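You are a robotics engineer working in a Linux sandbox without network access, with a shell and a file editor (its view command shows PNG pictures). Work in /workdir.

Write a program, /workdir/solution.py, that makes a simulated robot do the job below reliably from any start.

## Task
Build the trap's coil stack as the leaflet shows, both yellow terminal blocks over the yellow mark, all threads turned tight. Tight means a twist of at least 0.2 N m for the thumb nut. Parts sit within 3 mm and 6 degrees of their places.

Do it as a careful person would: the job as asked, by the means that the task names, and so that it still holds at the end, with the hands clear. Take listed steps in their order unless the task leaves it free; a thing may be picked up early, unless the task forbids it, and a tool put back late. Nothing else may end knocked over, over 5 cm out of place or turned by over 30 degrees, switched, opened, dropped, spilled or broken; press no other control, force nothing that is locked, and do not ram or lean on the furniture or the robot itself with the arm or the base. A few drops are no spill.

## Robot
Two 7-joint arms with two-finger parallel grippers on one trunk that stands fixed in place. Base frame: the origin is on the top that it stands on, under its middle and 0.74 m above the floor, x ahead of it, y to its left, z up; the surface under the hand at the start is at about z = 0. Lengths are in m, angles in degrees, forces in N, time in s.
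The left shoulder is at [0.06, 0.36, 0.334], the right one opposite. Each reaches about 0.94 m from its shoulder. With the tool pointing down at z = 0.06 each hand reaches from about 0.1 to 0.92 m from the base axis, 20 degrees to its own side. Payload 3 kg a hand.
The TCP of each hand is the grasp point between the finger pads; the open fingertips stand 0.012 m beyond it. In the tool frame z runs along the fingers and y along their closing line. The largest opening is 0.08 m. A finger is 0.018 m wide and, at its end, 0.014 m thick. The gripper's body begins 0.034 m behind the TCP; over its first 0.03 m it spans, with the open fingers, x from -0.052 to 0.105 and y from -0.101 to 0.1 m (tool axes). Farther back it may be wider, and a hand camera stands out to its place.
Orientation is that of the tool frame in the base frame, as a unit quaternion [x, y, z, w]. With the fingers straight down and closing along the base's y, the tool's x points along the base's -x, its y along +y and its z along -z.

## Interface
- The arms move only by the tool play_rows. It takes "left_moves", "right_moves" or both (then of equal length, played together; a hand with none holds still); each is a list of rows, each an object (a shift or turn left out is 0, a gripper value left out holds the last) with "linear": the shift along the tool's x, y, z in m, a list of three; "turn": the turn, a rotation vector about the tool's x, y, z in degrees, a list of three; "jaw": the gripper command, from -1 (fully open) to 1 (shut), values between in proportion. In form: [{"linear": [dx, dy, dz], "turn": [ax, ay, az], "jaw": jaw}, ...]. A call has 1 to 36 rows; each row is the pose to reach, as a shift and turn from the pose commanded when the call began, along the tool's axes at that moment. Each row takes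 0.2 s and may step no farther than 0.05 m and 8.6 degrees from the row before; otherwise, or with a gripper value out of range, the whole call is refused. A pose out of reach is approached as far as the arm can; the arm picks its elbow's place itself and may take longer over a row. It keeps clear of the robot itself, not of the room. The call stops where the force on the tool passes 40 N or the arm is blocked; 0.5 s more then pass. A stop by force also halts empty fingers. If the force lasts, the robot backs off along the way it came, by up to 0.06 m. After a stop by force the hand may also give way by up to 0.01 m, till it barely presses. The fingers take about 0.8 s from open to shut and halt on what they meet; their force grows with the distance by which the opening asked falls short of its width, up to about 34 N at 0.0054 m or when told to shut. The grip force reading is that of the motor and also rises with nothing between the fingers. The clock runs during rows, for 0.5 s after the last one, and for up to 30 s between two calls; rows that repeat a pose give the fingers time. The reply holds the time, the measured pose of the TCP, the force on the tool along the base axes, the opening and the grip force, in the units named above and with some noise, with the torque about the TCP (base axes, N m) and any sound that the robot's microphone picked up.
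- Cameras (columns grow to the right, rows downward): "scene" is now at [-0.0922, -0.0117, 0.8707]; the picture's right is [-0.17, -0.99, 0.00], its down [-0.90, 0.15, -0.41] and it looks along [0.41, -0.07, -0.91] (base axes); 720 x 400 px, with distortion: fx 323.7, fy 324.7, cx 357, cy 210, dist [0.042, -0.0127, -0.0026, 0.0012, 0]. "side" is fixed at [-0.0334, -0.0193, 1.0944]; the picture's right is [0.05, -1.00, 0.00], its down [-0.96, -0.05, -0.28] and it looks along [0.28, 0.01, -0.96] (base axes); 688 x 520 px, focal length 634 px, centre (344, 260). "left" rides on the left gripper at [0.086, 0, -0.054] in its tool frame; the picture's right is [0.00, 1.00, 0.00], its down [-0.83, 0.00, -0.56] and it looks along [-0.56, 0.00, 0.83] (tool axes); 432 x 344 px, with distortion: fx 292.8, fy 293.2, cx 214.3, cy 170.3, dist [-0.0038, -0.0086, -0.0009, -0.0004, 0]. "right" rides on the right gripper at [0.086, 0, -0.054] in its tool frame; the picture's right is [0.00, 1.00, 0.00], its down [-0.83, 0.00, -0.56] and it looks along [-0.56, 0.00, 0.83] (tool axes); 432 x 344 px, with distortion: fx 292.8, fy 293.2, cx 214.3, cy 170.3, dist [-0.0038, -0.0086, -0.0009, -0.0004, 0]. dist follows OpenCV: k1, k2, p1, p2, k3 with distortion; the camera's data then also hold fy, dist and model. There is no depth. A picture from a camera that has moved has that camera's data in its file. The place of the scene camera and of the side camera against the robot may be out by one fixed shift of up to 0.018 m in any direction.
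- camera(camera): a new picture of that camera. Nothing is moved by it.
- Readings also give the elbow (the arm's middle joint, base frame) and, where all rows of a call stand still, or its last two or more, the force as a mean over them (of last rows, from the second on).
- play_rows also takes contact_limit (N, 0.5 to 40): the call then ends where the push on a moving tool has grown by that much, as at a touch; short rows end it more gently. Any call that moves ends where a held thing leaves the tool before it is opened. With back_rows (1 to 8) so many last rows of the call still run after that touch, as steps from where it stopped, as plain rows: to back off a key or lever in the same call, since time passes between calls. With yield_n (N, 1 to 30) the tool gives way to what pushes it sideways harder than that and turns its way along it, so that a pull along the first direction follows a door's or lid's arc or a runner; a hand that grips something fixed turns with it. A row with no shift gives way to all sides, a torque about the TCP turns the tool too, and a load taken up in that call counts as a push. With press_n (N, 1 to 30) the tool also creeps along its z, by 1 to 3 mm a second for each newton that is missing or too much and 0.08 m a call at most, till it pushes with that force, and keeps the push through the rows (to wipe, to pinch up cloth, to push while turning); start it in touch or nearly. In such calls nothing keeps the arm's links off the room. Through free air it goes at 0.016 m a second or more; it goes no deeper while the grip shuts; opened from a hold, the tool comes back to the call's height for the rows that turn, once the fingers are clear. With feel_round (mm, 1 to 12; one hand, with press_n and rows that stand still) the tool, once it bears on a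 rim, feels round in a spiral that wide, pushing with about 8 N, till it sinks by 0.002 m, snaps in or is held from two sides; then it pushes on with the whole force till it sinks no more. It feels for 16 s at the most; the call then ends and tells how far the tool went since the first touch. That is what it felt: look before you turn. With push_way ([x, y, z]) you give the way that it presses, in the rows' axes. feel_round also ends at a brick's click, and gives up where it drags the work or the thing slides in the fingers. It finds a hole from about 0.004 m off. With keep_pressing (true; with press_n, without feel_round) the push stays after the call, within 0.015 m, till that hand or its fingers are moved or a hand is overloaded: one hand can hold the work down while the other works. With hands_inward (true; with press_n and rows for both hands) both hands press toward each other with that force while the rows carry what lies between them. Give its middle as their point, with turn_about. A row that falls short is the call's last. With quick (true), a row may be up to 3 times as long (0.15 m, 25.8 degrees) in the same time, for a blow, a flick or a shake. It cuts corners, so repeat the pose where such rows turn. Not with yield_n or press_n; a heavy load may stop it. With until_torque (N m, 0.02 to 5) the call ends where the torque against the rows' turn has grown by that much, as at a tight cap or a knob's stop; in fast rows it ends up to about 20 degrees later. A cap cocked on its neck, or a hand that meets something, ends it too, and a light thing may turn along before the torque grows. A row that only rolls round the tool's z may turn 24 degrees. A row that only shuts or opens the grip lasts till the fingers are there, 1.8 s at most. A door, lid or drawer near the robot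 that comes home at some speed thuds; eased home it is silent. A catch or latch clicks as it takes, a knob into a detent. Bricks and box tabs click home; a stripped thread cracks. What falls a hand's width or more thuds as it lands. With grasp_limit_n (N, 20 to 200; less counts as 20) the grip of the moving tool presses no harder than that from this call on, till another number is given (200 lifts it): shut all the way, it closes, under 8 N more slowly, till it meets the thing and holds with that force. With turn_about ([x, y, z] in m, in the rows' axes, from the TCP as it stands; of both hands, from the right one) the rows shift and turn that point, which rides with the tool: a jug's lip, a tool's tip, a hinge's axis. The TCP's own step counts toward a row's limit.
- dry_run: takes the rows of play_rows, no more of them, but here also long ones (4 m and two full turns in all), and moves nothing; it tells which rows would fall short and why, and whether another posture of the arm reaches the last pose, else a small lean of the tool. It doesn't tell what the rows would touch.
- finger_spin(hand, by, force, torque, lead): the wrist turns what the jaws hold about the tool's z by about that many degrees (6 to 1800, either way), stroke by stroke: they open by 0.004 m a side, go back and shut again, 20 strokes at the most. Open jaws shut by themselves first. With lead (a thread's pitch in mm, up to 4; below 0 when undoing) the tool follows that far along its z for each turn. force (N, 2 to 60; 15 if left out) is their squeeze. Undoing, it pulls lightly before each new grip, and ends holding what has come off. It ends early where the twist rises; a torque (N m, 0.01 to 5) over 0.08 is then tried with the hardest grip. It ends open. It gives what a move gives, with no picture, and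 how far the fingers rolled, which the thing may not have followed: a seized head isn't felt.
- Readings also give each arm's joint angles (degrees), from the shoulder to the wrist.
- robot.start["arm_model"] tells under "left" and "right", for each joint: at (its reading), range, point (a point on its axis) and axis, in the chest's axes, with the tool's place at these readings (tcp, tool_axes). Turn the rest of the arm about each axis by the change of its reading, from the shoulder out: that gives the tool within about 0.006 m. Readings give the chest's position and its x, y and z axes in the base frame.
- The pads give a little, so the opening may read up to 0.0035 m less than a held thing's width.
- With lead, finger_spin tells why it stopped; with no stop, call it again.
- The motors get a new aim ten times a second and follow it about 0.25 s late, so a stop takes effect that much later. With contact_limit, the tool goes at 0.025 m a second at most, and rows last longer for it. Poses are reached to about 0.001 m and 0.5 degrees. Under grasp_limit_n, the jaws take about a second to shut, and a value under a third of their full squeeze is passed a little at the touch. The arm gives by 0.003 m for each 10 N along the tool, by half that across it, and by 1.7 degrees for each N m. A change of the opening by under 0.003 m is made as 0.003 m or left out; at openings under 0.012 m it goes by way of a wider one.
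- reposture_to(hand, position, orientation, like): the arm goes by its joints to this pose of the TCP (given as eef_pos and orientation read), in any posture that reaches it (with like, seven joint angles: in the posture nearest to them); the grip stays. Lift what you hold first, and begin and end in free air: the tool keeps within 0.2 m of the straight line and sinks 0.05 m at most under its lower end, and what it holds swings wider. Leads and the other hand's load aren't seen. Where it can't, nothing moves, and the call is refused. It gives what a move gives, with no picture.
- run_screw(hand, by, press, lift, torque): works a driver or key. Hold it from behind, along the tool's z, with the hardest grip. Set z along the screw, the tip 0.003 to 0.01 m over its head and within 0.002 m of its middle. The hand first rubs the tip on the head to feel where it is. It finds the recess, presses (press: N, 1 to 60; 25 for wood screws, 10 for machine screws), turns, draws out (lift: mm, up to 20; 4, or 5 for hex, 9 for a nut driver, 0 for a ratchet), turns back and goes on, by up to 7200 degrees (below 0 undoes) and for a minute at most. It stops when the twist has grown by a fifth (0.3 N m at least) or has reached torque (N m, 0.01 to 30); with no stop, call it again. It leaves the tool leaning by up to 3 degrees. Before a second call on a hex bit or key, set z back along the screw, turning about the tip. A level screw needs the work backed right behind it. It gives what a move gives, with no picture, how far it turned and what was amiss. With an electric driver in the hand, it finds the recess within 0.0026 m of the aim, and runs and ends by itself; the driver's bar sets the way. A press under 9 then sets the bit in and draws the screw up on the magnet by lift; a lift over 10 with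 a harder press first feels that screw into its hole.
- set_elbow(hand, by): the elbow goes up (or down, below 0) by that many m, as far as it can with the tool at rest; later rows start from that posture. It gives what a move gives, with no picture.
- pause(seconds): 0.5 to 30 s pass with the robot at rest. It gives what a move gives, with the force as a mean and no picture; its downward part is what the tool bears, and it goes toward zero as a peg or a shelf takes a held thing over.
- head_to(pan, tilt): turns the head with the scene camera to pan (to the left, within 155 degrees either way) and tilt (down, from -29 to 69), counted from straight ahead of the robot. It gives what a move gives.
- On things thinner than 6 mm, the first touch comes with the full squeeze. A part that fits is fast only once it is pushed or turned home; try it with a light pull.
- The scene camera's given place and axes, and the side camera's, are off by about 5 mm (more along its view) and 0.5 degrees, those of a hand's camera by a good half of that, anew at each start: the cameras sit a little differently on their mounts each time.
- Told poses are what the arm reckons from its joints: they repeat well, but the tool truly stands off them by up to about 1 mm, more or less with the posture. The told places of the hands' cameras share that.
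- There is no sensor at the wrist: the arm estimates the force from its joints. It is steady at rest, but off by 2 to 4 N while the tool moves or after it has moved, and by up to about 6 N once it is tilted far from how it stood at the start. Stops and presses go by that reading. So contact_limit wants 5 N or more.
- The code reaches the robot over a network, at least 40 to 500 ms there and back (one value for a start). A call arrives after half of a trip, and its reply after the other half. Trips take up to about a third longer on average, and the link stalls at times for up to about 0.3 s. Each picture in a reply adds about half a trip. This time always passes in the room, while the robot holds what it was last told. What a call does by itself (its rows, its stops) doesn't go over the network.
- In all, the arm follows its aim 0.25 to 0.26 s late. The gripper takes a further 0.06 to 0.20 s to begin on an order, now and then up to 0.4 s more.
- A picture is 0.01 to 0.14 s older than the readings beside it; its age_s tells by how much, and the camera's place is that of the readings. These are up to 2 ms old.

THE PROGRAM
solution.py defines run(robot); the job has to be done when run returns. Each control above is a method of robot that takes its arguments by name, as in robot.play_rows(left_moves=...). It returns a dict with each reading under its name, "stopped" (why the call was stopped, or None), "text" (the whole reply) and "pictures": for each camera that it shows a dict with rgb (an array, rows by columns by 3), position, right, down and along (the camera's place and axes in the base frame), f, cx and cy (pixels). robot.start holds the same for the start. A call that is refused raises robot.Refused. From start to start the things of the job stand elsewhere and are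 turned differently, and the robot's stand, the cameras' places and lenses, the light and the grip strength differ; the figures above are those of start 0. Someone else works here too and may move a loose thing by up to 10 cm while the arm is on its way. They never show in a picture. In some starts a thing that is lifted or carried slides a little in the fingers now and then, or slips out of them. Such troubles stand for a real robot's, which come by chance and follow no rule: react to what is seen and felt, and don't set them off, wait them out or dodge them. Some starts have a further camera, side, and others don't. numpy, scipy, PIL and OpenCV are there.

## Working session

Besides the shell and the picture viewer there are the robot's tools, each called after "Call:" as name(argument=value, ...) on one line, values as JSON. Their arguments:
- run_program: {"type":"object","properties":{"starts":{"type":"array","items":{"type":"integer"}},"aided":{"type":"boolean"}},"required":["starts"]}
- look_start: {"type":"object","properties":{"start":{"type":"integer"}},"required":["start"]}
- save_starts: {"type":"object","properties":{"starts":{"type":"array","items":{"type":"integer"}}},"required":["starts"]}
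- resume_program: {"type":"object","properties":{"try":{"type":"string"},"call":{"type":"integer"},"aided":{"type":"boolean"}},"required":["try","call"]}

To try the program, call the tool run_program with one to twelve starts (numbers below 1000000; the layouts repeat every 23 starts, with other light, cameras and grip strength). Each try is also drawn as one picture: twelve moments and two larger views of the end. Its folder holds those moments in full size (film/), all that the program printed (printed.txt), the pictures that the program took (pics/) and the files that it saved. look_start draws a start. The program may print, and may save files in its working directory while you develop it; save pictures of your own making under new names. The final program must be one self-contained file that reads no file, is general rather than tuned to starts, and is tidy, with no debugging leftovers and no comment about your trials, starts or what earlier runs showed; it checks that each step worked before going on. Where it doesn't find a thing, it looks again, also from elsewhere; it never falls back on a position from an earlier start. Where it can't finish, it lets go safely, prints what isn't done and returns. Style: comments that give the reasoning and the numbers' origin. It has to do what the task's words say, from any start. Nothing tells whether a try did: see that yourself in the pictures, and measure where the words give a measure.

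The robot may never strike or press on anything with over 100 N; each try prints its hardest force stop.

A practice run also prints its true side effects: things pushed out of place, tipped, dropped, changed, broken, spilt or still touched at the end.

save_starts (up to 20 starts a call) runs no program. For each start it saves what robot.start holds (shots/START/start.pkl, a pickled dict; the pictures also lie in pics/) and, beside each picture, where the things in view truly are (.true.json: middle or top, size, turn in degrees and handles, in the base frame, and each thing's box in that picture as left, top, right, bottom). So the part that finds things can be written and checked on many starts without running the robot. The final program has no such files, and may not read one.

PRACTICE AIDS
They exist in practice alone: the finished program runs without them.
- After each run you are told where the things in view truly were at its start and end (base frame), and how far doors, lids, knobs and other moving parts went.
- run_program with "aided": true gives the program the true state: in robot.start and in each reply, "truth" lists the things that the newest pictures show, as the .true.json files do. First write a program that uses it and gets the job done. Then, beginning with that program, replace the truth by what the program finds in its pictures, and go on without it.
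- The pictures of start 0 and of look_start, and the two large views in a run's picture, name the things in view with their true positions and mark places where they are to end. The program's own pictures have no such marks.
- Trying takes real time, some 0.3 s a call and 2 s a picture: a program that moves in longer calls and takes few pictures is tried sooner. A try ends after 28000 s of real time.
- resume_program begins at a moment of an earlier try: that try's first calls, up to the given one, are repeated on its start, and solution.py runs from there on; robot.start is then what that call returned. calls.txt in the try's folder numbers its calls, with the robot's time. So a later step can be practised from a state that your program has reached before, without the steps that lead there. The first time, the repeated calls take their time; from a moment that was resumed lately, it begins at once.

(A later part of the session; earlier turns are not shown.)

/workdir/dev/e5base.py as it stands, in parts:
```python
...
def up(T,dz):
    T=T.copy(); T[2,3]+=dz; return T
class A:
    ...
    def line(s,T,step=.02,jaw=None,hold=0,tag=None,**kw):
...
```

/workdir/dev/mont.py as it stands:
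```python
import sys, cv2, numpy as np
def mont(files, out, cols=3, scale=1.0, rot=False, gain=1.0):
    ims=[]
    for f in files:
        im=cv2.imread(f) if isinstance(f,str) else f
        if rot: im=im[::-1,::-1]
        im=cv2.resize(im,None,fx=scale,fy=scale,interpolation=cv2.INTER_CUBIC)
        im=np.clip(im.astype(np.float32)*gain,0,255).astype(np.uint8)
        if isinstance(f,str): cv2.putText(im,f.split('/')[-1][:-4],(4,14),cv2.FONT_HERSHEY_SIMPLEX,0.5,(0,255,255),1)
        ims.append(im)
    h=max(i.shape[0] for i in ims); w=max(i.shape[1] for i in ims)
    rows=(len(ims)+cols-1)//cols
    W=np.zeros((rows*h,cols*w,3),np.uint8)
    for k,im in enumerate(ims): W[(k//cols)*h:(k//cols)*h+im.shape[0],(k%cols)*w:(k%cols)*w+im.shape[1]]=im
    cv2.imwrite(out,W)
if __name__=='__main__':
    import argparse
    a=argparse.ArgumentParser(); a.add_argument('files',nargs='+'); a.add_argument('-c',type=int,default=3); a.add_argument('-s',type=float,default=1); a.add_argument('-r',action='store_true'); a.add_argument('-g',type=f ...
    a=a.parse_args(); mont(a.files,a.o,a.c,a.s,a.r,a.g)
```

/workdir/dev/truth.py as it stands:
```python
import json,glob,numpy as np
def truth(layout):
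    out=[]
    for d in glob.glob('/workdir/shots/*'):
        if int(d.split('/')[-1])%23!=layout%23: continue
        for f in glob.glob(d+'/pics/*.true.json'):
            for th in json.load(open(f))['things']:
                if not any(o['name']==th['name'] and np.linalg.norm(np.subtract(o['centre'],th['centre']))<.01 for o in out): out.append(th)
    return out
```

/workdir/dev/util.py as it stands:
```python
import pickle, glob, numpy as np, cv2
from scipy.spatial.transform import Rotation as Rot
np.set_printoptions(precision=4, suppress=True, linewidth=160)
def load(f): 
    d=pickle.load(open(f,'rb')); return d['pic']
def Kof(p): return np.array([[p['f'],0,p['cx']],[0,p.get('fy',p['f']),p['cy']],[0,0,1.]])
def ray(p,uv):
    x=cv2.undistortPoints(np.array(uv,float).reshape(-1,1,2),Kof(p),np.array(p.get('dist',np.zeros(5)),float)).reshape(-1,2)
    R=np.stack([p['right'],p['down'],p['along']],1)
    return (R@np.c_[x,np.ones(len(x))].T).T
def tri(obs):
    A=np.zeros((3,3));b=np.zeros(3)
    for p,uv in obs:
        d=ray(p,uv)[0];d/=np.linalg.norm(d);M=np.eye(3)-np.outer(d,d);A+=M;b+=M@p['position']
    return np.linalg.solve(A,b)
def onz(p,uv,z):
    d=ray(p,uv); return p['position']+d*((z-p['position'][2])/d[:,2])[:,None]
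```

View /workdir/pics/m.png

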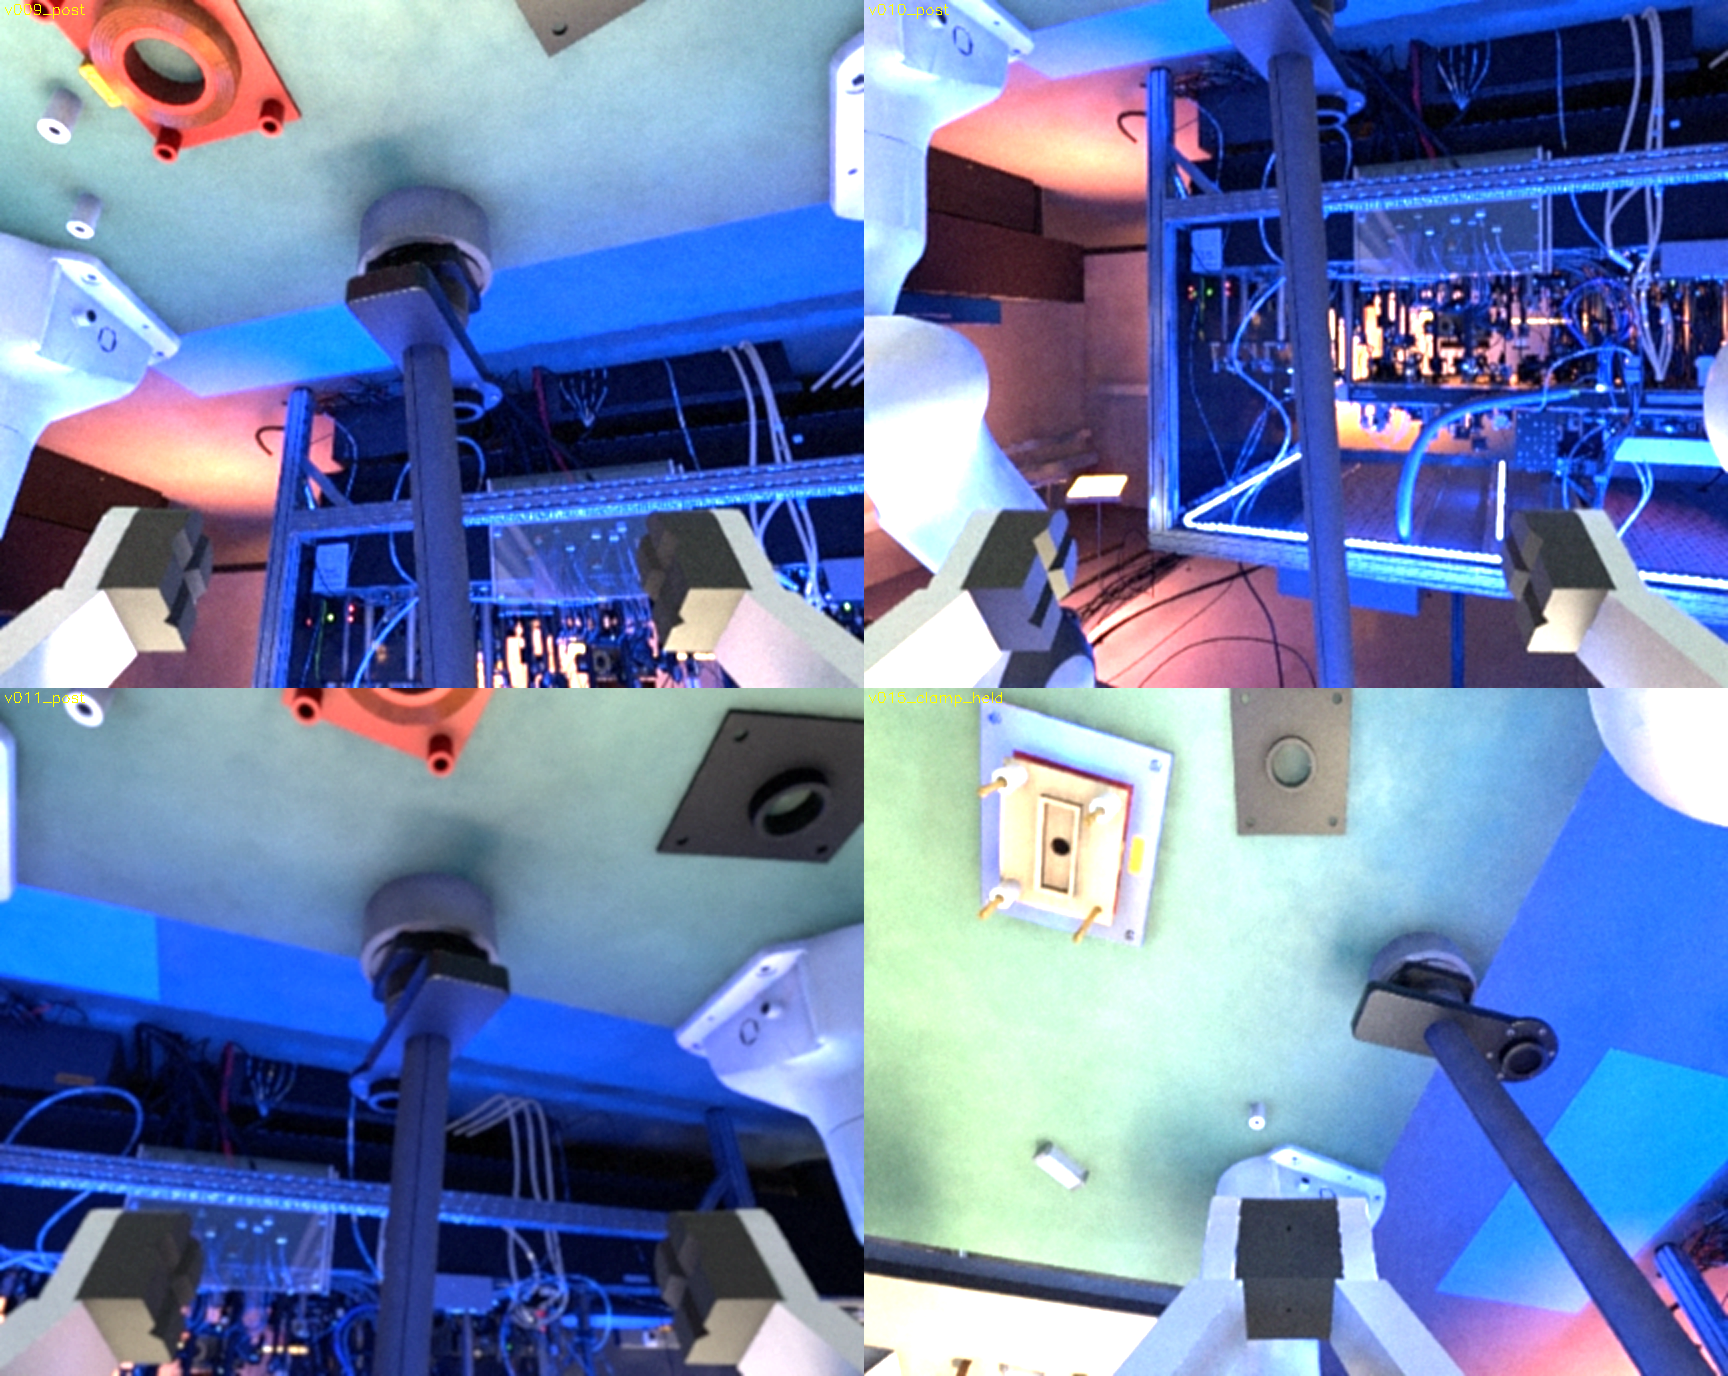

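```bash
cd /workdir; cat > /tmp/a.py <<'EOF'
import sys; sys.path.insert(0,'dev')
from util import *
a=load(glob.glob('runs/006_start0/v009*.pkl')[0]); b=load(glob.glob('runs/006_start0/v010*.pkl')[0]); c=load(glob.glob('runs/006_start0/v011*.pkl')[0]); d=load(glob.glob('runs/009_start0/v015*.pkl')[0])
A=lambda u,v:(a,(u/2,v/2)); B=lambda u,v:(b,((u-864)/2,v/2)); C=lambda u,v:(c,(u/2,(v-688)/2)); D=lambda u,v:(d,((u-864)/2,(v-688)/2))
print('bar foot',tri([A(424,352),B(1291,62),C(428,1040),D(1443,1032)]))
print('plate front L',tri([A(349,300),C(430,976),D(1353,1030)]))
print('plate front R',tri([A(430,287),C(507,987),D(1372,990)]))
print('ring',tri([A(468,400),C(378,1095),D(1521,1056)]))
print('foot',onz(a,(425/2,188/2),0),onz(c,(428/2,(874-688)/2),0),onz(a,(360/2,225/2),0),onz(a,(487/2,220/2),0))
for z in(.3,.4,.5): print(onz(b,((1330-864)/2,680/2),z),onz(d,((1690-864)/2,(1360-688)/2),z) if z<.5 else '')
print(b['position'],ray(b,((1330-864)/2,680/2)))
EOF
python3 /tmp/a.py; python3 dev/mont.py shots/{1,6,9,11,12,13,19,22}/pics/000_scene.png -c 2 -s 1.2 -g 1.3 -o pics/m.png
```

```text
bar foot [0.0011 0.001  0.1099]
plate front L [0.0735 0.0231 0.1076]
plate front R [ 0.0729 -0.0238  0.1079]
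ring [-0.0835  0.0046  0.1103]
foot [[ 0.0405 -0.0122  0.    ]] [[0.0425 0.016  0.    ]] [[0.0208 0.048  0.    ]] [[-0.0067 -0.0448  0.    ]]
[[ 0.3749 -0.1376  0.3   ]] [[-0.2193  0.1241  0.3   ]]
[[ 0.2115 -0.0879  0.4   ]] [[-0.0329 -0.0332  0.4   ]]
[[ 0.0481 -0.0383  0.5   ]] 
[ 0.3754 -0.1377  0.2997] [[-0.9565  0.2903  0.5852]]
```

View /workdir/pics/m.png

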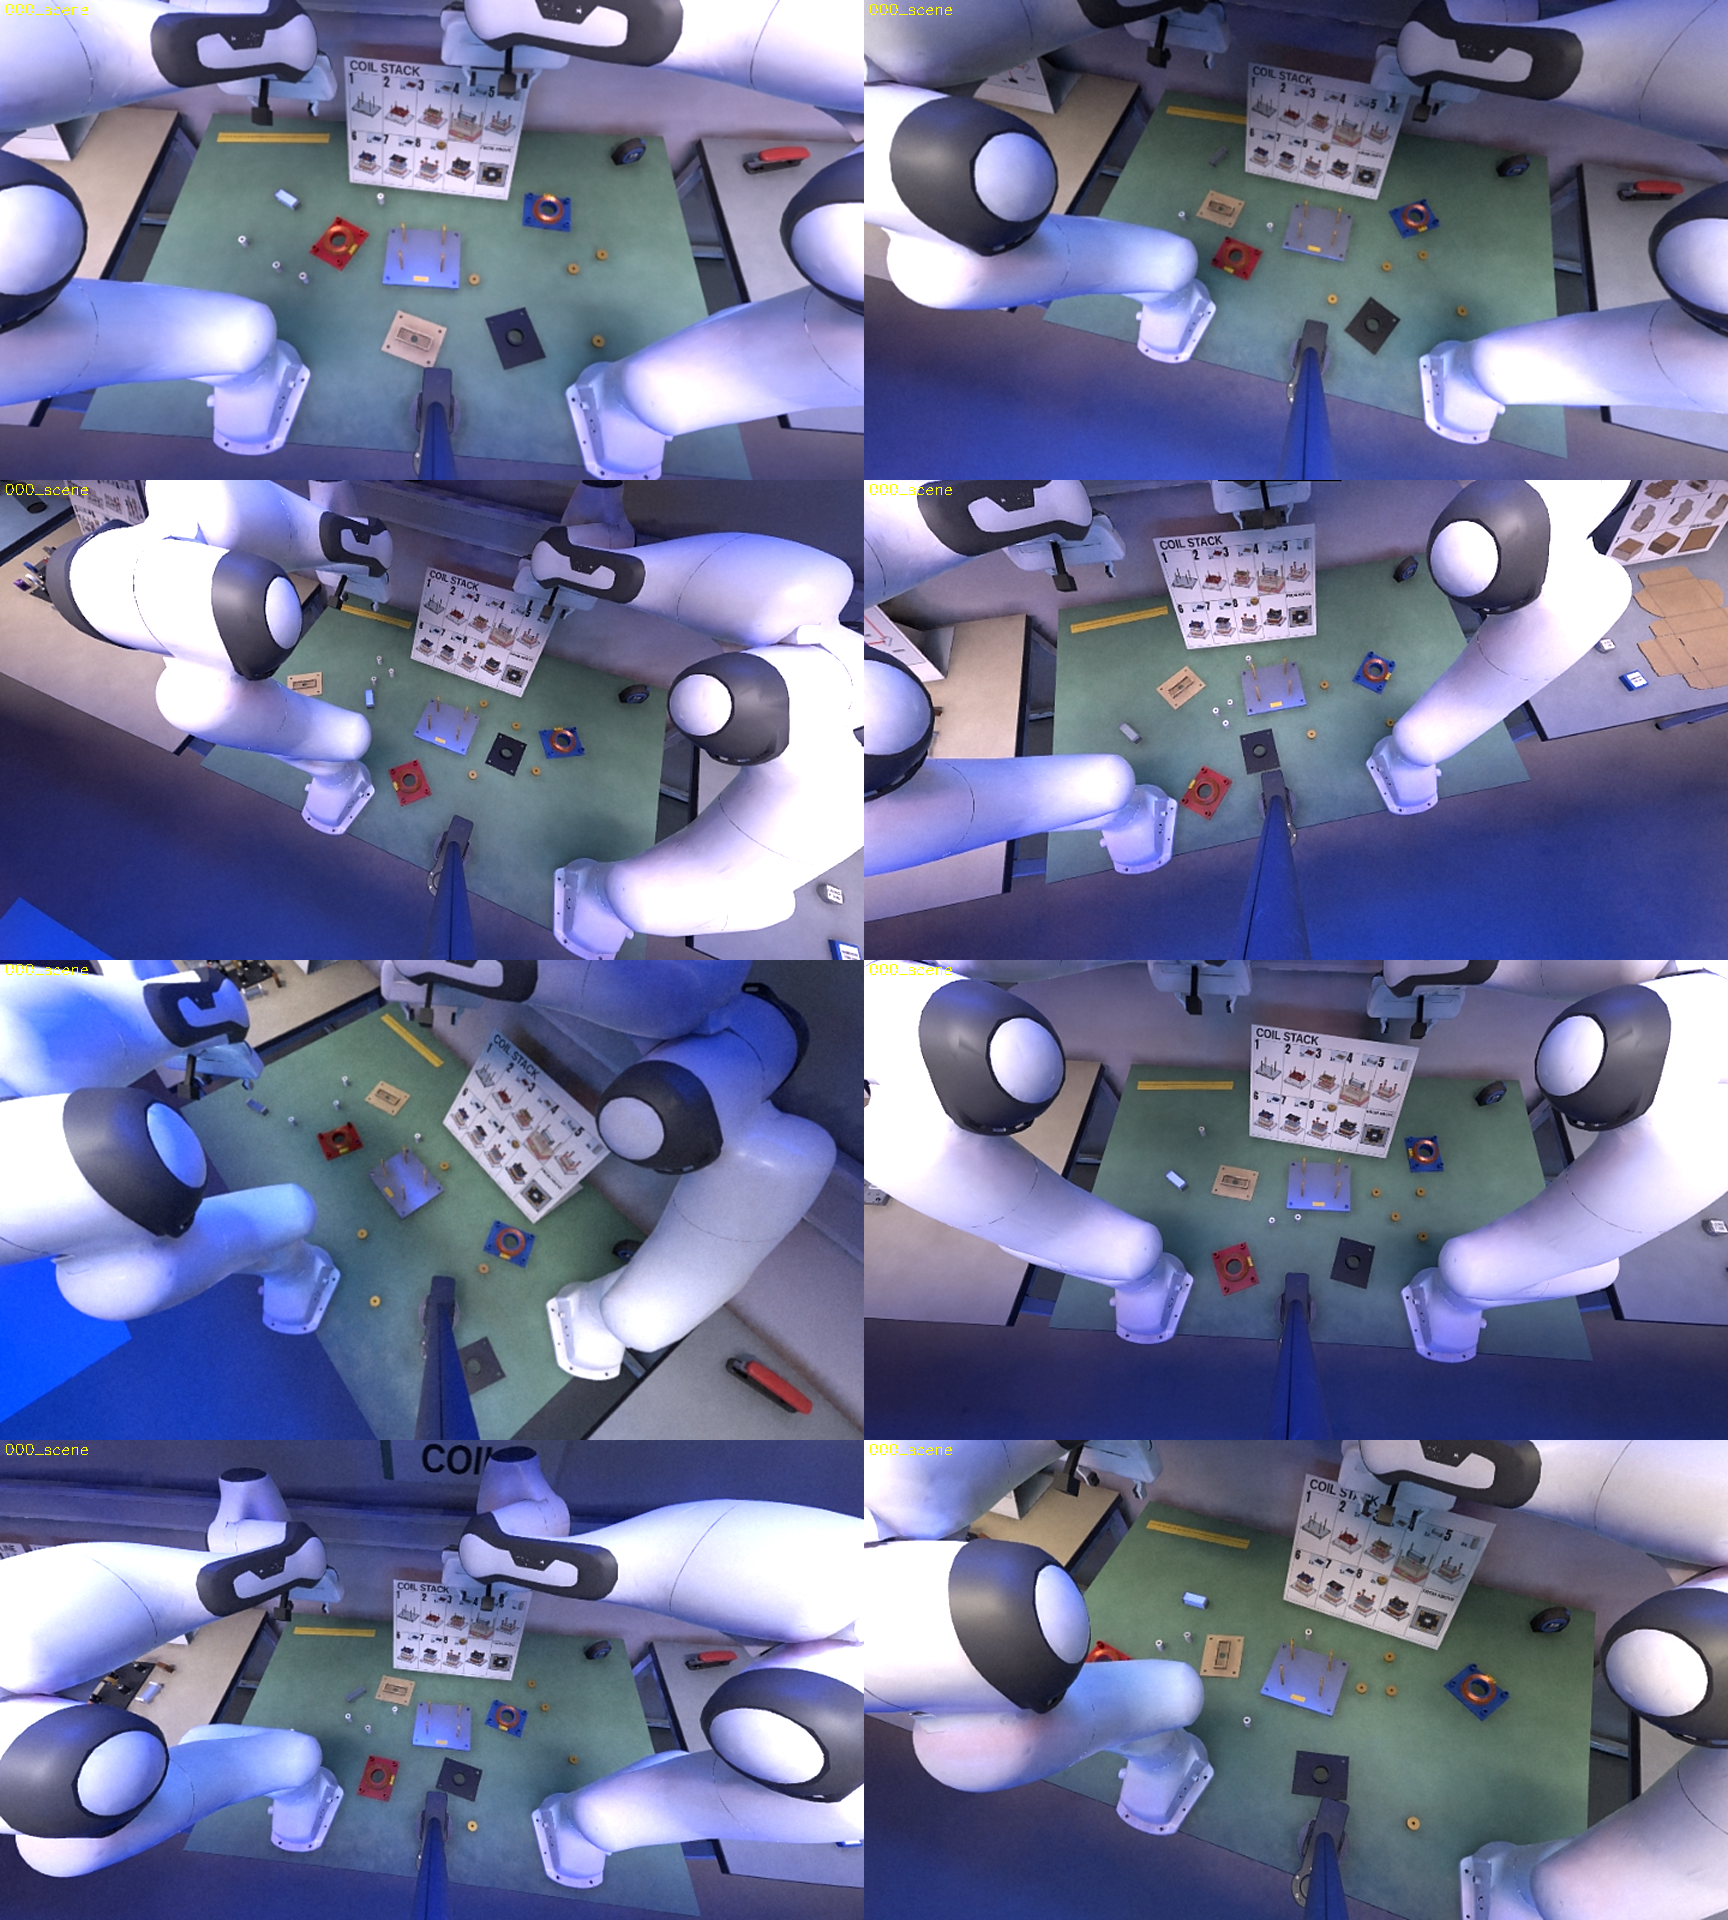

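```bash
mkdir -p /workdir/src; cd /workdir/src; cat > 00_head.py <<'EOF'
"""Builds the trap's coil stack on its four rods."""
import itertools
import math

import cv2
import numpy as np
from scipy.optimize import least_squares
from scipy.spatial.transform import Rotation

MM = 0.001


class Trouble(Exception):
    """A step did not work; the text says what was seen or felt."""


# ---------------------------------------------------------------- poses (4 x 4 matrices)

inv = np.linalg.inv


def frame(axes, origin=(0, 0, 0)):
    pose = np.eye(4)
    pose[:3, :3], pose[:3, 3] = axes, origin
    return pose


def spin(axis, radians):
    """Rotation matrices about x, y or z, for one angle or an array of them."""
    k = "xyz".index(axis)
    i, j = (k + 1) % 3, (k + 2) % 3
    out = np.zeros(np.shape(radians) + (3, 3))
    out[..., i, i] = out[..., j, j] = np.cos(radians)
    out[..., j, i] = np.sin(radians)
    out[..., i, j] = -out[..., j, i]
    out[..., k, k] = 1
    return out


def shift(x=0.0, y=0.0, z=0.0):
    return frame(np.eye(3), (x, y, z))


def turn(axis, degrees):
    return frame(spin(axis, math.radians(degrees)))


def level(x, y, z, yaw):
    return shift(x, y, z) @ turn("z", yaw)


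def nudge(six):
    """The pose for a shift (m) and a rotation vector (radians)."""
    return frame(cv2.Rodrigues(np.array(six[3:], float))[0], six[:3])


def offset(start, end):
    """The inverse of nudge: from start to end, in start's axes."""
    step = inv(start) @ end
    return np.r_[step[:3, 3], Rotation.from_matrix(step[:3, :3]).as_rotvec()]


def apply(pose, points):
    return points @ pose[:3, :3].T + pose[:3, 3]


def heading(pose):
    return math.degrees(math.atan2(pose[1, 0] - pose[0, 1], pose[0, 0] + pose[1, 1]))


def slant(pose):
    """Degrees between a pose's z axis and the upright."""
    return math.degrees(math.acos(min(1.0, max(-1.0, pose[2, 2]))))


def apart(a, b):
    """Level distance between two poses."""
    return math.hypot(*(a[:2, 3] - b[:2, 3]))


def wrap(degrees, period=360):
    return (degrees + period / 2) % period - period / 2


# Fingers down, closing along y, the hand's camera looking along x.
DOWN = turn("y", 180)

EOF
cat > 30_kin.py <<'EOF'

# ---------------------------------------------------------------- the arms' shape and reach

# Link lengths and joint ranges as the robot's arm model gives them, with all joints at zero.
# The left arm is the mirror image of the right one.
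UPPER_ARM = np.array([0.0825, 0, 0.316])
FOREARM = np.array([-0.0825, 0, 0.384])
WRIST = np.array([-0.088, 0, 0.207])
LOWEST = np.array([-164, -99, -164, 6, -164, -33, -209])
HIGHEST = np.array([164, 99, 164, 174, 164, 130, 119])  # joint 6 cut short: hand off the forearm

# Balls that cover the right arm: link, x, y, z, radius (mm). Links 0 to 2 are counted from the
# shoulder, 3 from the elbow, 4 and 5 from the wrist, and 6, the gripper and its camera, from the TCP.
BALLS = np.array(
    [(0, 0, y, 0, 62) for y in (-68, 68)]
    + [(1, 0, y, 80, 60) for y in (-30, 30)]
    + [(2, 0, 0, 160, 60), (2, 35, 0, 240, 66), (3, 0, -52, 0, 60), (3, 0, 52, 0, 60),
       (3, -50, 0, 60, 66), (3, -82, 0, 130, 58), (3, -82, 0, 190, 56),
       (4, 0, 45, -140, 50), (4, 0, 75, -75, 42), (4, 0, 75, 0, 55), (4, 0, 0, 0, 55),
       (5, -45, 0, 0, 55), (5, -88, 0, -5, 50), (5, -88, 0, 40, 48),
       (6, 0, 0, -120, 45), (6, 0, -58, -125, 32), (6, 0, 58, -125, 32),
       (6, 0, -91, -45, 12), (6, 0, 91, -45, 12), (6, -30, 0, -58, 22),
       (6, 86, 0, -54, 20), (6, 52, 0, -68, 16), (6, 72, 0, -85, 18)]
    + [(6, 0, y, -64, 30) for y in (-75, -45, -15, 15, 45, 75)], float) * [1, MM, MM, MM, MM]


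def finger_balls(opening):
    """Balls round both fingers, which are 14 mm thick at the end and thicker toward the root."""
    return np.array([(6, 0, side * (opening / 2 + out), z, radius) for side in (-1, 1)
                     for out, z, radius in ((0.007, 0.002, 0.011), (0.009, -0.013, 0.012),
                                            (0.013, -0.026, 0.014))])


class Linkage:
    """Where an arm's links are for given joint angles (degrees), and the other way round."""

    def __init__(self, side):
        self.side = side  # 1 for the left arm, -1 for the right
        self.shoulder = np.array([0.06, 0.36 * side, 0.334])
        self.sense = np.array([-side, 1, -side, 1, -side, 1, -side])

    def links(self, joints):
        """Axes and origins of the seven links, for one posture or an array of them."""
        angles = np.radians(joints) * self.sense
        axes = list(itertools.accumulate((spin("zy"[i % 2], angles[..., i]) for i in range(7)), np.matmul))
        elbow = self.shoulder + axes[2] @ UPPER_ARM
        wrist = elbow + axes[3] @ FOREARM
        shoulder = np.broadcast_to(self.shoulder, elbow.shape)
        return axes, [shoulder] * 3 + [elbow, wrist, wrist, wrist + axes[5] @ WRIST]

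    def tool(self, joints):
        axes, origins = self.links(joints)
        return frame(axes[6], origins[6])

    def balls(self, joints, balls):
        """The balls' middles in the base frame: postures by balls by 3."""
        axes, origins = (np.stack(part, 1)[:, balls[:, 0].astype(int)] for part in self.links(joints))
        local = balls[:, 1:4].copy()
        local[balls[:, 0] < 6, 1] *= -self.side
        return origins + np.einsum("knij,nj->kni", axes, local)

    def postures(self, pose):
        """All postures that give this tool pose, with joint 7 stepped through its range.

        Joint 7 fixes the wrist's place, that fixes the elbow's bend, and the line from the
        shoulder to the wrist, seen from both sides of the wrist, then fixes joints 5 and 6."""
        q7 = np.radians(np.arange(LOWEST[6], HIGHEST[6], 1.5)) * self.sense[6]
        hand = pose[:3, :3] @ spin("z", -q7)
        span = pose[:3, 3] - hand @ WRIST - self.shoulder
        upper, fore = np.linalg.norm(UPPER_ARM), np.linalg.norm(FOREARM)
        found = []
        with np.errstate(invalid="ignore", divide="ignore"):
            q4 = (np.arccos(((span ** 2).sum(1) - upper ** 2 - fore ** 2) / (2 * upper * fore))
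                  + math.atan2(UPPER_ARM[0], UPPER_ARM[2]) - math.atan2(FOREARM[0], FOREARM[2]))
            from_arm = spin("y", -q4) @ UPPER_ARM + FOREARM
            from_hand = np.einsum("nji,nj->ni", hand, span)
            for flip in (1, -1):
                q6 = (np.arctan2(-from_hand[:, 0], from_hand[:, 2])
                      + flip * np.arccos(from_arm[:, 2] / np.hypot(from_hand[:, 0], from_hand[:, 2])))
                between = np.einsum("nij,nj->ni", spin("y", q6), from_hand)
                q5 = np.arctan2(0, from_arm[:, 0]) - np.arctan2(between[:, 1], between[:, 0])
                m = hand @ spin("y", -q6) @ spin("z", -q5) @ spin("y", -q4)
                for k in (1, -1):
                    found.append(np.c_[np.arctan2(k * m[:, 1, 2], k * m[:, 0, 2]), k * np.arccos(m[:, 2, 2]),
                                       np.arctan2(k * m[:, 2, 1], -k * m[:, 2, 0]), q4, q5, q6, q7])
            joints = (np.degrees(np.vstack(found)) * self.sense - LOWEST) % 360 + LOWEST
            return joints[(joints <= HIGHEST).all(1)]

    def follow(self, joints, pose):
        """The postures along a straight move, which the arm makes with the least joint motion."""
        start = self.tool(joints)
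        way = offset(start, pose)
        steps = 1 + int(max(np.linalg.norm(way[:3]) / 0.012, np.linalg.norm(way[3:]) / 0.1))
        path = [joints]
        for k in [*range(1, steps + 1), steps]:
            axes, origins = self.links(path[-1])
            pivots = np.array([axes[i][:, (2, 1)[i % 2]] for i in range(7)]) * self.sense[:, None]
            jacobian = np.vstack([np.cross(pivots, origins[6] - np.array(origins)).T, pivots.T])
            error = offset(frame(axes[6], origins[6]), start @ nudge(way * k / steps))
            error = np.r_[axes[6] @ error[:3], axes[6] @ error[3:]]
            path.append(path[-1] + np.degrees(np.linalg.pinv(jacobian) @ error))
        return np.array(path)


def room_to_limits(joints):
    return np.minimum(joints - LOWEST, HIGHEST - joints).min(-1)


def awkwardness(joints):
    """A cost for postures near a joint's limit or twisted far from elbow-up."""
    near = np.exp(-np.minimum(joints - LOWEST, HIGHEST - joints) / 6).sum(-1)
    return 3 * near + ((joints[..., [0, 2, 4]] / [200, 130, 160]) ** 2).sum(-1)


def block(pose, half, rounding=0.0):
    """An obstacle: a box with these half sizes, grown all round by rounding."""
    return inv(pose), half, rounding


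def distances(points, blocks):
    """From each point to the nearest block."""
    poses, halves, roundings = (np.array(part, np.float32) for part in zip(*blocks))
    local = points.reshape(-1, 3).astype(np.float32) @ poses[:, :3, :3].reshape(-1, 3).T
    beyond = np.maximum(np.abs(local + poses[:, :3, 3].ravel()) - halves.ravel(), 0) ** 2
    beyond = np.sqrt(beyond[:, 0::3] + beyond[:, 1::3] + beyond[:, 2::3])
    return (beyond - roundings).min(1).reshape(points.shape[:-1])


def pedestal(side):
    """An arm's fixed column and the foot that trails behind it, as the cameras show them."""
    return [block(shift(0.06, 0.36 * side, 0.1), (0, 0, 0.14), 0.064),
            block(shift(0.0, 0.36 * side, 0.0), (0.06, 0.01, 0.04), 0.07)]


# The head's post: a round foot, a plate on it, and the bar that carries the head.
POST = [block(shift(0, 0, 0.03), (0, 0, 0.03), 0.05),
        block(shift(-0.016, 0, 0.1), (0.09, 0.025, 0.012)),
        block(shift(0, 0, 0.5), (0, 0, 0.4), 0.025),
        block(shift(-0.05, 0, 0.88), (0.06, 0.06, 0.03), 0.04)]


class Space:
    """Tells where one arm may be, with what it holds, and finds ways there."""

    def __init__(self, linkage, blocks, opening, load=()):
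        self.linkage = linkage
        self.blocks = blocks + POST + pedestal(-linkage.side)
        self.balls = np.vstack([BALLS, finger_balls(opening), *load])
        self.own = pedestal(linkage.side)

    def clearance(self, joints, floor=True):
        """The least room round each posture; a brush with the arm itself counts as -1.

        Without floor the fingers and their load may come down to the table."""
        link, radius = self.balls[:, 0], self.balls[:, 4]
        middles = self.linkage.balls(joints, self.balls)
        moving = link >= 1
        room = (distances(middles[:, moving], self.blocks) - radius[moving]).min(1)
        height = middles[..., 2] - radius - np.where(link < 6, 0.06, 0)  # links stay over loose things
        room = np.minimum(room, height[:, :None if floor else len(BALLS)].min(1))
        outer, inner = link >= 4, link <= 2
        own = (distances(middles[:, link >= 3], self.own) - radius[link >= 3]).min(1)
        pairs = np.linalg.norm(middles[:, outer, None] - middles[:, None, inner], axis=3)
        own = np.minimum(own, (pairs - radius[outer, None] - radius[inner]).min((1, 2)))
        return np.where(own > 0, room, -1.0)

    def reach(self, start, end, near, spare=0.012, count=1):
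        """Cheapest postures at start from which a straight move gets to end: (cost, joints).

        The start needs room for the way there, the straight move only 2 mm."""
        options = self.linkage.postures(end)
        options = options[room_to_limits(options) > 2.5]
        cost = awkwardness(options) + np.abs(options - near).max(1, initial=0) / 300
        order = np.argsort(cost)
        options, cost, found = options[order], cost[order], []
        if len(options):
            free = self.clearance(options, floor=False) > 0.002
            options, cost = options[free], cost[free]
        for _ in range(8):
            if not len(options) or len(found) == count:
                break
            path = self.linkage.follow(options[0], start)
            if (room_to_limits(path).min() > 2.5 and np.abs(np.diff(path, axis=0)).max() < 12
                    and self.clearance(path, floor=False).min() > 0.002
                    and self.clearance(path[-1:])[0] > spare):
                found.append((cost[0] + awkwardness(path[-1]) / 2, path[-1]))
            unlike = np.abs(options - options[0]).max(1) > 15
            options, cost = options[unlike], cost[unlike]
        return found

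    def route(self, start, goal, rng):
        """Postures from start to goal, with a free straight line in joint space between each two."""
        need = min(0.012, *(self.clearance(np.array([start, goal])) - 0.001))
        steepest = max(60, *(slant(self.linkage.tool(q) @ DOWN) + 10 for q in (start, goal)))

        def free(a, b):
            path = np.linspace(a, b, 2 + int(np.abs(a - b).max() / 1.5))
            if self.linkage.links(path)[0][6][:, 2, 2].max() > -math.cos(math.radians(steepest)):
                return False
            return all(self.clearance(part).min() >= need for part in (path[::5], path))

        def shorten(path):
            if len(path) <= 2:
                return path
            last = next(k for k in range(len(path) - 1, 0, -1) if k == 1 or free(path[0], path[k]))
            return path[:1] + shorten(path[last:])

        if free(start, goal):
            return [start, goal]
        # Two trees grow from the ends, toward postures strewn ever wider round the direct line.
        trees = [[[start]], [[goal]]]
        for k in range(2500):
            aim = start + (goal - start) * rng.random() + rng.normal(0, 12 + min(k / 8, 45), 7)
            aim = np.clip(aim, LOWEST + 3, HIGHEST - 3)
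            tree, other = trees[k % 2], trees[1 - k % 2]
            branch = min(tree, key=lambda b: np.abs(b[-1] - aim).sum())
            aim = branch[-1] + (aim - branch[-1]) * min(1, rng.uniform(10, 60) / np.abs(aim - branch[-1]).max())
            if self.clearance(aim[None])[0] < need or not free(branch[-1], aim):
                continue
            tree.append(branch + [aim])
            facing = min(other, key=lambda b: np.abs(b[-1] - aim).sum())
            if free(aim, facing[-1]):
                path = tree[-1] + facing[::-1]
                return shorten(path if k % 2 == 0 else path[::-1])
        return None

EOF
cat > /workdir/dev/t_reach.py <<'EOF'
import sys,time; sys.path.insert(0,'/workdir/dev')
exec(open('/workdir/src/00_head.py').read()); exec(open('/workdir/src/30_kin.py').read())
from truth import truth
np.set_printoptions(precision=0,suppress=True,linewidth=170)
L={1:Linkage(1),-1:Linkage(-1)}
park=np.array([-75,-35,0,125,0,85,-45.])
print(L[1].tool(park)[:3,3]*1e3,L[-1].tool(park)[:3,3]*1e3)
G={'red coil':([90,270],.018,.08),'blue coil':([90,270],.018,.08),'cell cradle':([0,180],.018,.046),'glass cell':([0,180],.024,.038),'clamp plate':(range(0,360,15),.018,.056),'spacer sleeve':(range(0,360,15),.031,.032),'thumb nut':(range(0,360,15),.015,.042)}
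t0=time.time()
for lay in range(23):
    T=truth(lay); parts=[t for t in T if t['name'] in G]
    lf=[t for t in T if t['name']=='leaflet'][0]; F=level(*lf['centre'][:2],0,lf['yaw'])
    fixed=[block(F@shift(0,0,.1325)@turn('x',-36),(.21,.002,.165))]
    for t in parts:
        yaws,z,w=G[t['name']]; P=level(*t['centre'][:2],0,t['yaw'])
        bl=fixed+[block(level(*o['centre'],o['yaw']),np.array(o['size'])/2) for o in parts if o is not t]
        res={}
        for s in (1,-1):
            ob=[block(shift(*m),(0,0,0),r) for m,r in zip(L[-s].balls(park[None],BALLS)[0],BALLS[:,4])]
            sp=Space(L[s],bl+ob,w)
            for tilt in (0,-15,15,-30,-45):
                ok=[]
                for y in yaws:
                    E=P@level(0,0,z+.009*abs(math.sin(math.radians(tilt))),y)@DOWN@turn('y',-tilt)
                    r=sp.reach(E@shift(z=-.06),E,park*0)
                    if r: ok.append((r[0][0],y,r[0][1]))
                    if ok and tilt==0 and ok[-1][0]<1.5: break
                if ok: res[s]=(tilt,len(ok),min(ok,key=lambda o:o[0])); break
        if not any(v[0]==0 and v[2][0]<2 for v in res.values()):
            print(lay,t['name'],t['centre'][:2],'r',[round(math.hypot(t['centre'][0]-.06,t['centre'][1]-.36*s),2) for s in (1,-1)],{k:(v[0],v[1],round(float(v[2][0]),1),v[2][2]) for k,v in res.items()})
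print(time.time()-t0)
EOF
cd /workdir; python3 dev/t_reach.py
```

```text
[157. 723. 524.] [ 157. -723.  524.]
1 spacer sleeve [0.298, 0.389] r [0.24, 0.79] {1: (0, 24, 2.4, array([-59.,  13.,  62., 156., 145., -21., -61.])), -1: (-15, 8, 0.5, array([64., 63.,  7., 55., 10., 62., 85.]))}
1 thumb nut [0.172, -0.343] r [0.71, 0.11] {1: (15, 2, 0.6, array([ 40.,  59.,  46.,  89., -32.,  46., -64.])), -1: (15, 6, 3.6, array([-16.,  14.,  39., 164., 156., -22.,  23.]))}
2 spacer sleeve [0.243, 0.45] r [0.2, 0.83] {1: (-15, 14, 2.8, array([ -55.,    9.,   -1.,  160., -146.,  -23., -157.])), -1: (-30, 3, 1.0, array([57., 70., 27., 52.,  5., 53., 99.]))}
3 glass cell [0.068, 0.222] r [0.14, 0.58] {1: (-15, 1, 3.7, array([   1.,   21.,   74.,  164.,  154.,  -22., -106.])), -1: (-30, 1, 0.7, array([ 40.,  35.,  42., 128.,  21.,  19.,  83.]))}
3 clamp plate [0.209, -0.295] r [0.67, 0.16] {1: (-15, 9, 0.5, array([57., 43., 18., 97.,  4., 43., 80.])), -1: (-15, 10, 2.9, array([  20.,   14.,   27.,  159.,  149.,  -25., -174.]))}
3 thumb nut [0.202, -0.511] r [0.88, 0.21] {-1: (0, 24, 2.9, array([ -79.,    9.,   42.,  160.,  154.,  -14., -134.]))}
3 thumb nut [0.266, -0.457] r [0.84, 0.23] {1: (-30, 3, 0.8, array([  65.,   59.,   12.,   78.,  -26.,   15., -165.])), -1: (0, 24, 2.4, array([-59.,  12.,  43., 157., 150., -16., -60.]))}
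4 spacer sleeve [0.228, 0.366] r [0.17, 0.75] {1: (-15, 11, 3.1, array([  11.,    9.,   16.,  162.,  150.,  -24., -190.])), -1: (-15, 4, 1.5, array([  31.,   66.,   57.,   88.,  -58.,   46., -192.]))}
4 thumb nut [0.282, -0.453] r [0.84, 0.24] {1: (-30, 4, 0.8, array([  69.,   58.,    7.,   78.,  -27.,   15., -153.])), -1: (0, 24, 2.2, array([ -60.,   14.,   48.,  156.,  144.,  -18., -136.]))}
5 spacer sleeve [0.164, 0.297] r [0.12, 0.67] {1: (-15, 1, 4.6, array([ -54.,   18.,   74.,  165.,  160.,  -23., -122.])), -1: (15, 5, 0.5, array([ 55.,  40.,  24., 105.,  -0.,  35., -78.]))}
5 thumb nut [0.24, -0.502] r [0.88, 0.23] {-1: (0, 24, 2.4, array([-73.,  12.,  44., 157., 149., -16., -48.]))}
6 spacer sleeve [0.219, 0.439] r [0.18, 0.81] {1: (-15, 13, 3.0, array([ -13.,   10.,   16.,  161.,  149.,  -25., -191.])), -1: (-30, 1, 1.6, array([ 45.,  80.,  56.,  52., -29.,  59., 105.]))}
6 spacer sleeve [0.214, 0.393] r [0.16, 0.77] {1: (-15, 11, 3.2, array([  -5.,    9.,   20.,  162.,  153.,  -25., -186.])), -1: (-15, 1, 2.0, array([  34.,   73.,   62.,   80.,  -62.,   53., -196.]))}
6 spacer sleeve [0.301, 0.448] r [0.26, 0.84] {1: (0, 24, 2.3, array([  31.,   16.,  -62.,  154., -141.,  -23.,  -46.])), -1: (-15, 1, 3.9, array([  41.,   89.,   77.,   53.,  -85.,   66., -166.]))}
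6 thumb nut [0.208, -0.36] r [0.74, 0.15] {1: (-15, 2, 2.7, array([ 36.,  71.,  57.,  78., -46.,  57., 113.])), -1: (-15, 7, 2.9, array([   3.,   13.,   23.,  162.,  150.,  -23., -175.]))}
7 spacer sleeve [0.189, 0.263] r [0.16, 0.64] {1: (-15, 11, 3.3, array([   7.,    8.,   -1.,  163., -152.,  -22., -165.])), -1: (-15, 10, 0.5, array([ 54.,  40.,  23., 101.,  -1.,  48.,  66.]))}
7 thumb nut [0.193, -0.269] r [0.64, 0.16] {1: (-15, 10, 0.5, array([55., 42., 21., 99., -1., 47., 66.])), -1: (-15, 10, 2.8, array([  34.,   15.,   26.,  160.,  148.,  -24., -174.]))}
7 thumb nut [0.188, -0.571] r [0.94, 0.25] {-1: (0, 24, 2.2, array([ -24.,   14.,  -45.,  154., -146.,  -18.,  -19.]))}
8 glass cell [0.214, 0.309] r [0.16, 0.69] {1: (-15, 1, 3.5, array([ -20.,   19.,   48.,  156.,  153.,  -29., -151.])), -1: (-15, 1, 0.6, array([53., 44., 24., 97., -2., 40., 96.]))}
8 clamp plate [0.204, -0.457] r [0.83, 0.17] {1: (-45, 2, 0.6, array([60., 66., 19., 64., 39., 43., 80.])), -1: (-15, 12, 2.7, array([ -29.,   14.,   22.,  159.,  147.,  -24., -180.]))}
8 thumb nut [0.179, -0.613] r [0.98, 0.28] {-1: (0, 24, 2.1, array([ -24.,   20.,  -51.,  150., -136.,  -23.,   59.]))}
9 glass cell [0.342, 0.431] r [0.29, 0.84] {1: (0, 2, 2.3, array([  31.,   22.,  -55.,  148., -136.,  -26.,  -33.]))}
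9 spacer sleeve [0.151, 0.563] r [0.22, 0.93] {1: (0, 24, 2.7, array([ -15.,   10.,  -60.,  158., -152.,  -19.,  -23.]))}
10 spacer sleeve [0.255, 0.5] r [0.24, 0.88] {1: (0, 24, 2.3, array([  16.,   13.,  -62.,  156., -145.,  -21.,  -36.])), -1: (-45, 1, 1.3, array([  58.,   67.,   21.,   73.,  -34.,   -0., -175.]))}
11 glass cell [0.287, 0.38] r [0.23, 0.77] {1: (0, 2, 2.7, array([ -42.,   10.,   44.,  157.,  156.,  -17., -119.]))}
11 thumb nut [0.167, -0.369] r [0.74, 0.11] {1: (-45, 2, 0.5, array([46., 59., 33., 85., 26., 44., 71.])), -1: (15, 5, 3.8, array([  19.,   13.,  -38.,  165., -157.,  -21.,  -23.]))}
11 thumb nut [0.218, -0.528] r [0.9, 0.23] {-1: (0, 24, 2.4, array([-85.,  13.,  49., 158., 145., -17.,  79.]))}
13 spacer sleeve [0.177, 0.48] r [0.17, 0.85] {1: (-15, 12, 3.2, array([ -28.,    9.,   12.,  162.,  150.,  -24., -192.])), -1: (-45, 1, 2.6, array([ 42.,  84.,  60.,  60., -23.,  41., 109.]))}
13 thumb nut [0.213, -0.333] r [0.71, 0.16] {1: (-15, 6, 0.7, array([ 40.,  61.,  45.,  82., -29.,  54.,  93.])), -1: (-15, 9, 2.9, array([   3.,   15.,   29.,  160.,  149.,  -25., -170.]))}
14 spacer sleeve [0.335, 0.467] r [0.3, 0.87] {1: (0, 24, 2.5, array([  22.,   20.,  -53.,  146., -142.,  -26.,  -35.])), -1: (-30, 3, 0.9, array([  70.,   62.,    3.,   67.,  -21.,   22., -152.]))}
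15 red coil [0.266, 0.568] r [0.29, 0.95] {1: (0, 2, 2.2, array([  -1.,   23.,  -56.,  148., -132.,  -26.,  -56.]))}
15 blue coil [0.141, -0.013] r [0.38, 0.36] {1: (-45, 1, 0.6, array([ 60.,  34.,  20., 116., -12.,  78.,   6.])), -1: (-45, 1, 3.5, array([ 61.,   4.,   7., 168., 147.,  38.,   6.]))}
15 spacer sleeve [0.206, 0.311] r [0.15, 0.69] {1: (-15, 10, 3.4, array([  17.,   10.,   26.,  161.,  154.,  -26., -181.])), -1: (-15, 7, 0.5, array([ 46.,  49.,  33.,  91., -13.,  49.,  87.]))}
16 blue coil [0.196, -0.464] r [0.84, 0.17] {-1: (-45, 1, 3.6, array([  7.,  10., -77., 171.,  54.,  57.,  -0.]))}
16 glass cell [0.165, 0.257] r [0.15, 0.63] {1: (-15, 1, 3.4, array([ -17.,   21.,   61.,  160.,  153.,  -27., -129.])), -1: (-15, 1, 0.6, array([ 61.,  34.,  17., 112.,  10.,  34.,  86.]))}
16 spacer sleeve [0.241, 0.362] r [0.18, 0.74] {1: (-15, 11, 3.0, array([   3.,   11.,   23.,  159.,  148.,  -26., -187.])), -1: (-15, 5, 0.8, array([  54.,   47.,   24.,   94.,  -27.,   29., -175.]))}
16 thumb nut [0.225, -0.586] r [0.96, 0.28] {-1: (0, 24, 2.1, array([ -13.,   20.,  -51.,  150., -136.,  -23.,   61.]))}
17 spacer sleeve [0.248, 0.416] r [0.2, 0.8] {1: (-15, 10, 2.8, array([  -7.,   11.,   19.,  159.,  145.,  -26., -193.])), -1: (-15, 2, 1.2, array([  39.,   71.,   55.,   74.,  -62.,   50., -171.]))}
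17 spacer sleeve [0.182, 0.441] r [0.15, 0.81] {1: (-15, 6, 3.5, array([ -34.,   10.,   25.,  162.,  156.,  -25., -181.])), -1: (-45, 2, 0.6, array([60., 65., 18., 62., 36., 54., 75.]))}
17 thumb nut [0.204, -0.273] r [0.65, 0.17] {1: (-15, 11, 0.5, array([55., 42., 20., 99.,  1., 45., 71.])), -1: (-15, 11, 2.8, array([  39.,   14.,   20.,  160.,  146.,  -23., -179.]))}
18 glass cell [0.106, 0.229] r [0.14, 0.59] {1: (15, 1, 3.5, array([ 18.,  18.,  56., 160., 154., -27.,  40.])), -1: (15, 1, 0.6, array([ 56.,  29.,  25., 129.,  -9.,  13., -34.]))}
18 clamp plate [0.235, -0.323] r [0.71, 0.18] {1: (-15, 8, 0.5, array([ 47.,  55.,  33.,  82., -15.,  54.,  80.])), -1: (-15, 16, 2.7, array([  20.,   13.,   20.,  160.,  145.,  -24., -183.]))}
18 thumb nut [0.349, -0.476] r [0.88, 0.31] {-1: (0, 13, 2.3, array([  15.,   24.,  -47.,  144., -138.,  -26., -133.]))}
19 spacer sleeve [0.222, 0.467] r [0.19, 0.84] {1: (-15, 11, 2.9, array([ -25.,   11.,   19.,  159.,  146.,  -26., -192.])), -1: (-30, 1, 2.9, array([  38.,   80.,   60.,   70.,  -59.,   37., -196.]))}
19 thumb nut [0.014, -0.103] r [0.47, 0.26] {1: (-15, 1, 1.8, array([ -8., -65., 107., 126.,  62.,  67., -67.])), -1: (15, 6, 2.7, array([   9.,   14.,   62.,  165., -139.,   -1.,   79.]))}
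19 thumb nut [0.23, -0.398] r [0.78, 0.17] {1: (-15, 2, 1.3, array([  42.,   65.,   46.,   80.,  -48.,   42., -190.])), -1: (-15, 14, 2.6, array([ -11.,   15.,   25.,  159.,  146.,  -25., -177.]))}
20 thumb nut [0.288, -0.436] r [0.83, 0.24] {1: (-15, 3, 1.1, array([  49.,   71.,   42.,   62.,  -52.,   48., -157.])), -1: (0, 24, 2.2, array([-60.,  15.,  54., 157., 139., -18.,  74.]))}
20 thumb nut [0.26, -0.561] r [0.94, 0.28] {-1: (0, 24, 2.1, array([  -1.,   22.,  -55.,  150., -132.,  -24., -139.]))}
22 spacer sleeve [0.315, 0.523] r [0.3, 0.92] {1: (0, 24, 2.6, array([   8.,   20.,  -49.,  145., -144.,  -26., -131.]))}
22 spacer sleeve [0.36, 0.467] r [0.32, 0.88] {1: (0, 22, 2.1, array([ 84.,  27., -87., 165.,  65.,  30., -47.])), -1: (-45, 2, 1.0, array([  58.,   64.,   13.,   76.,  -24.,   -3., -174.]))}
53.01535964012146
```

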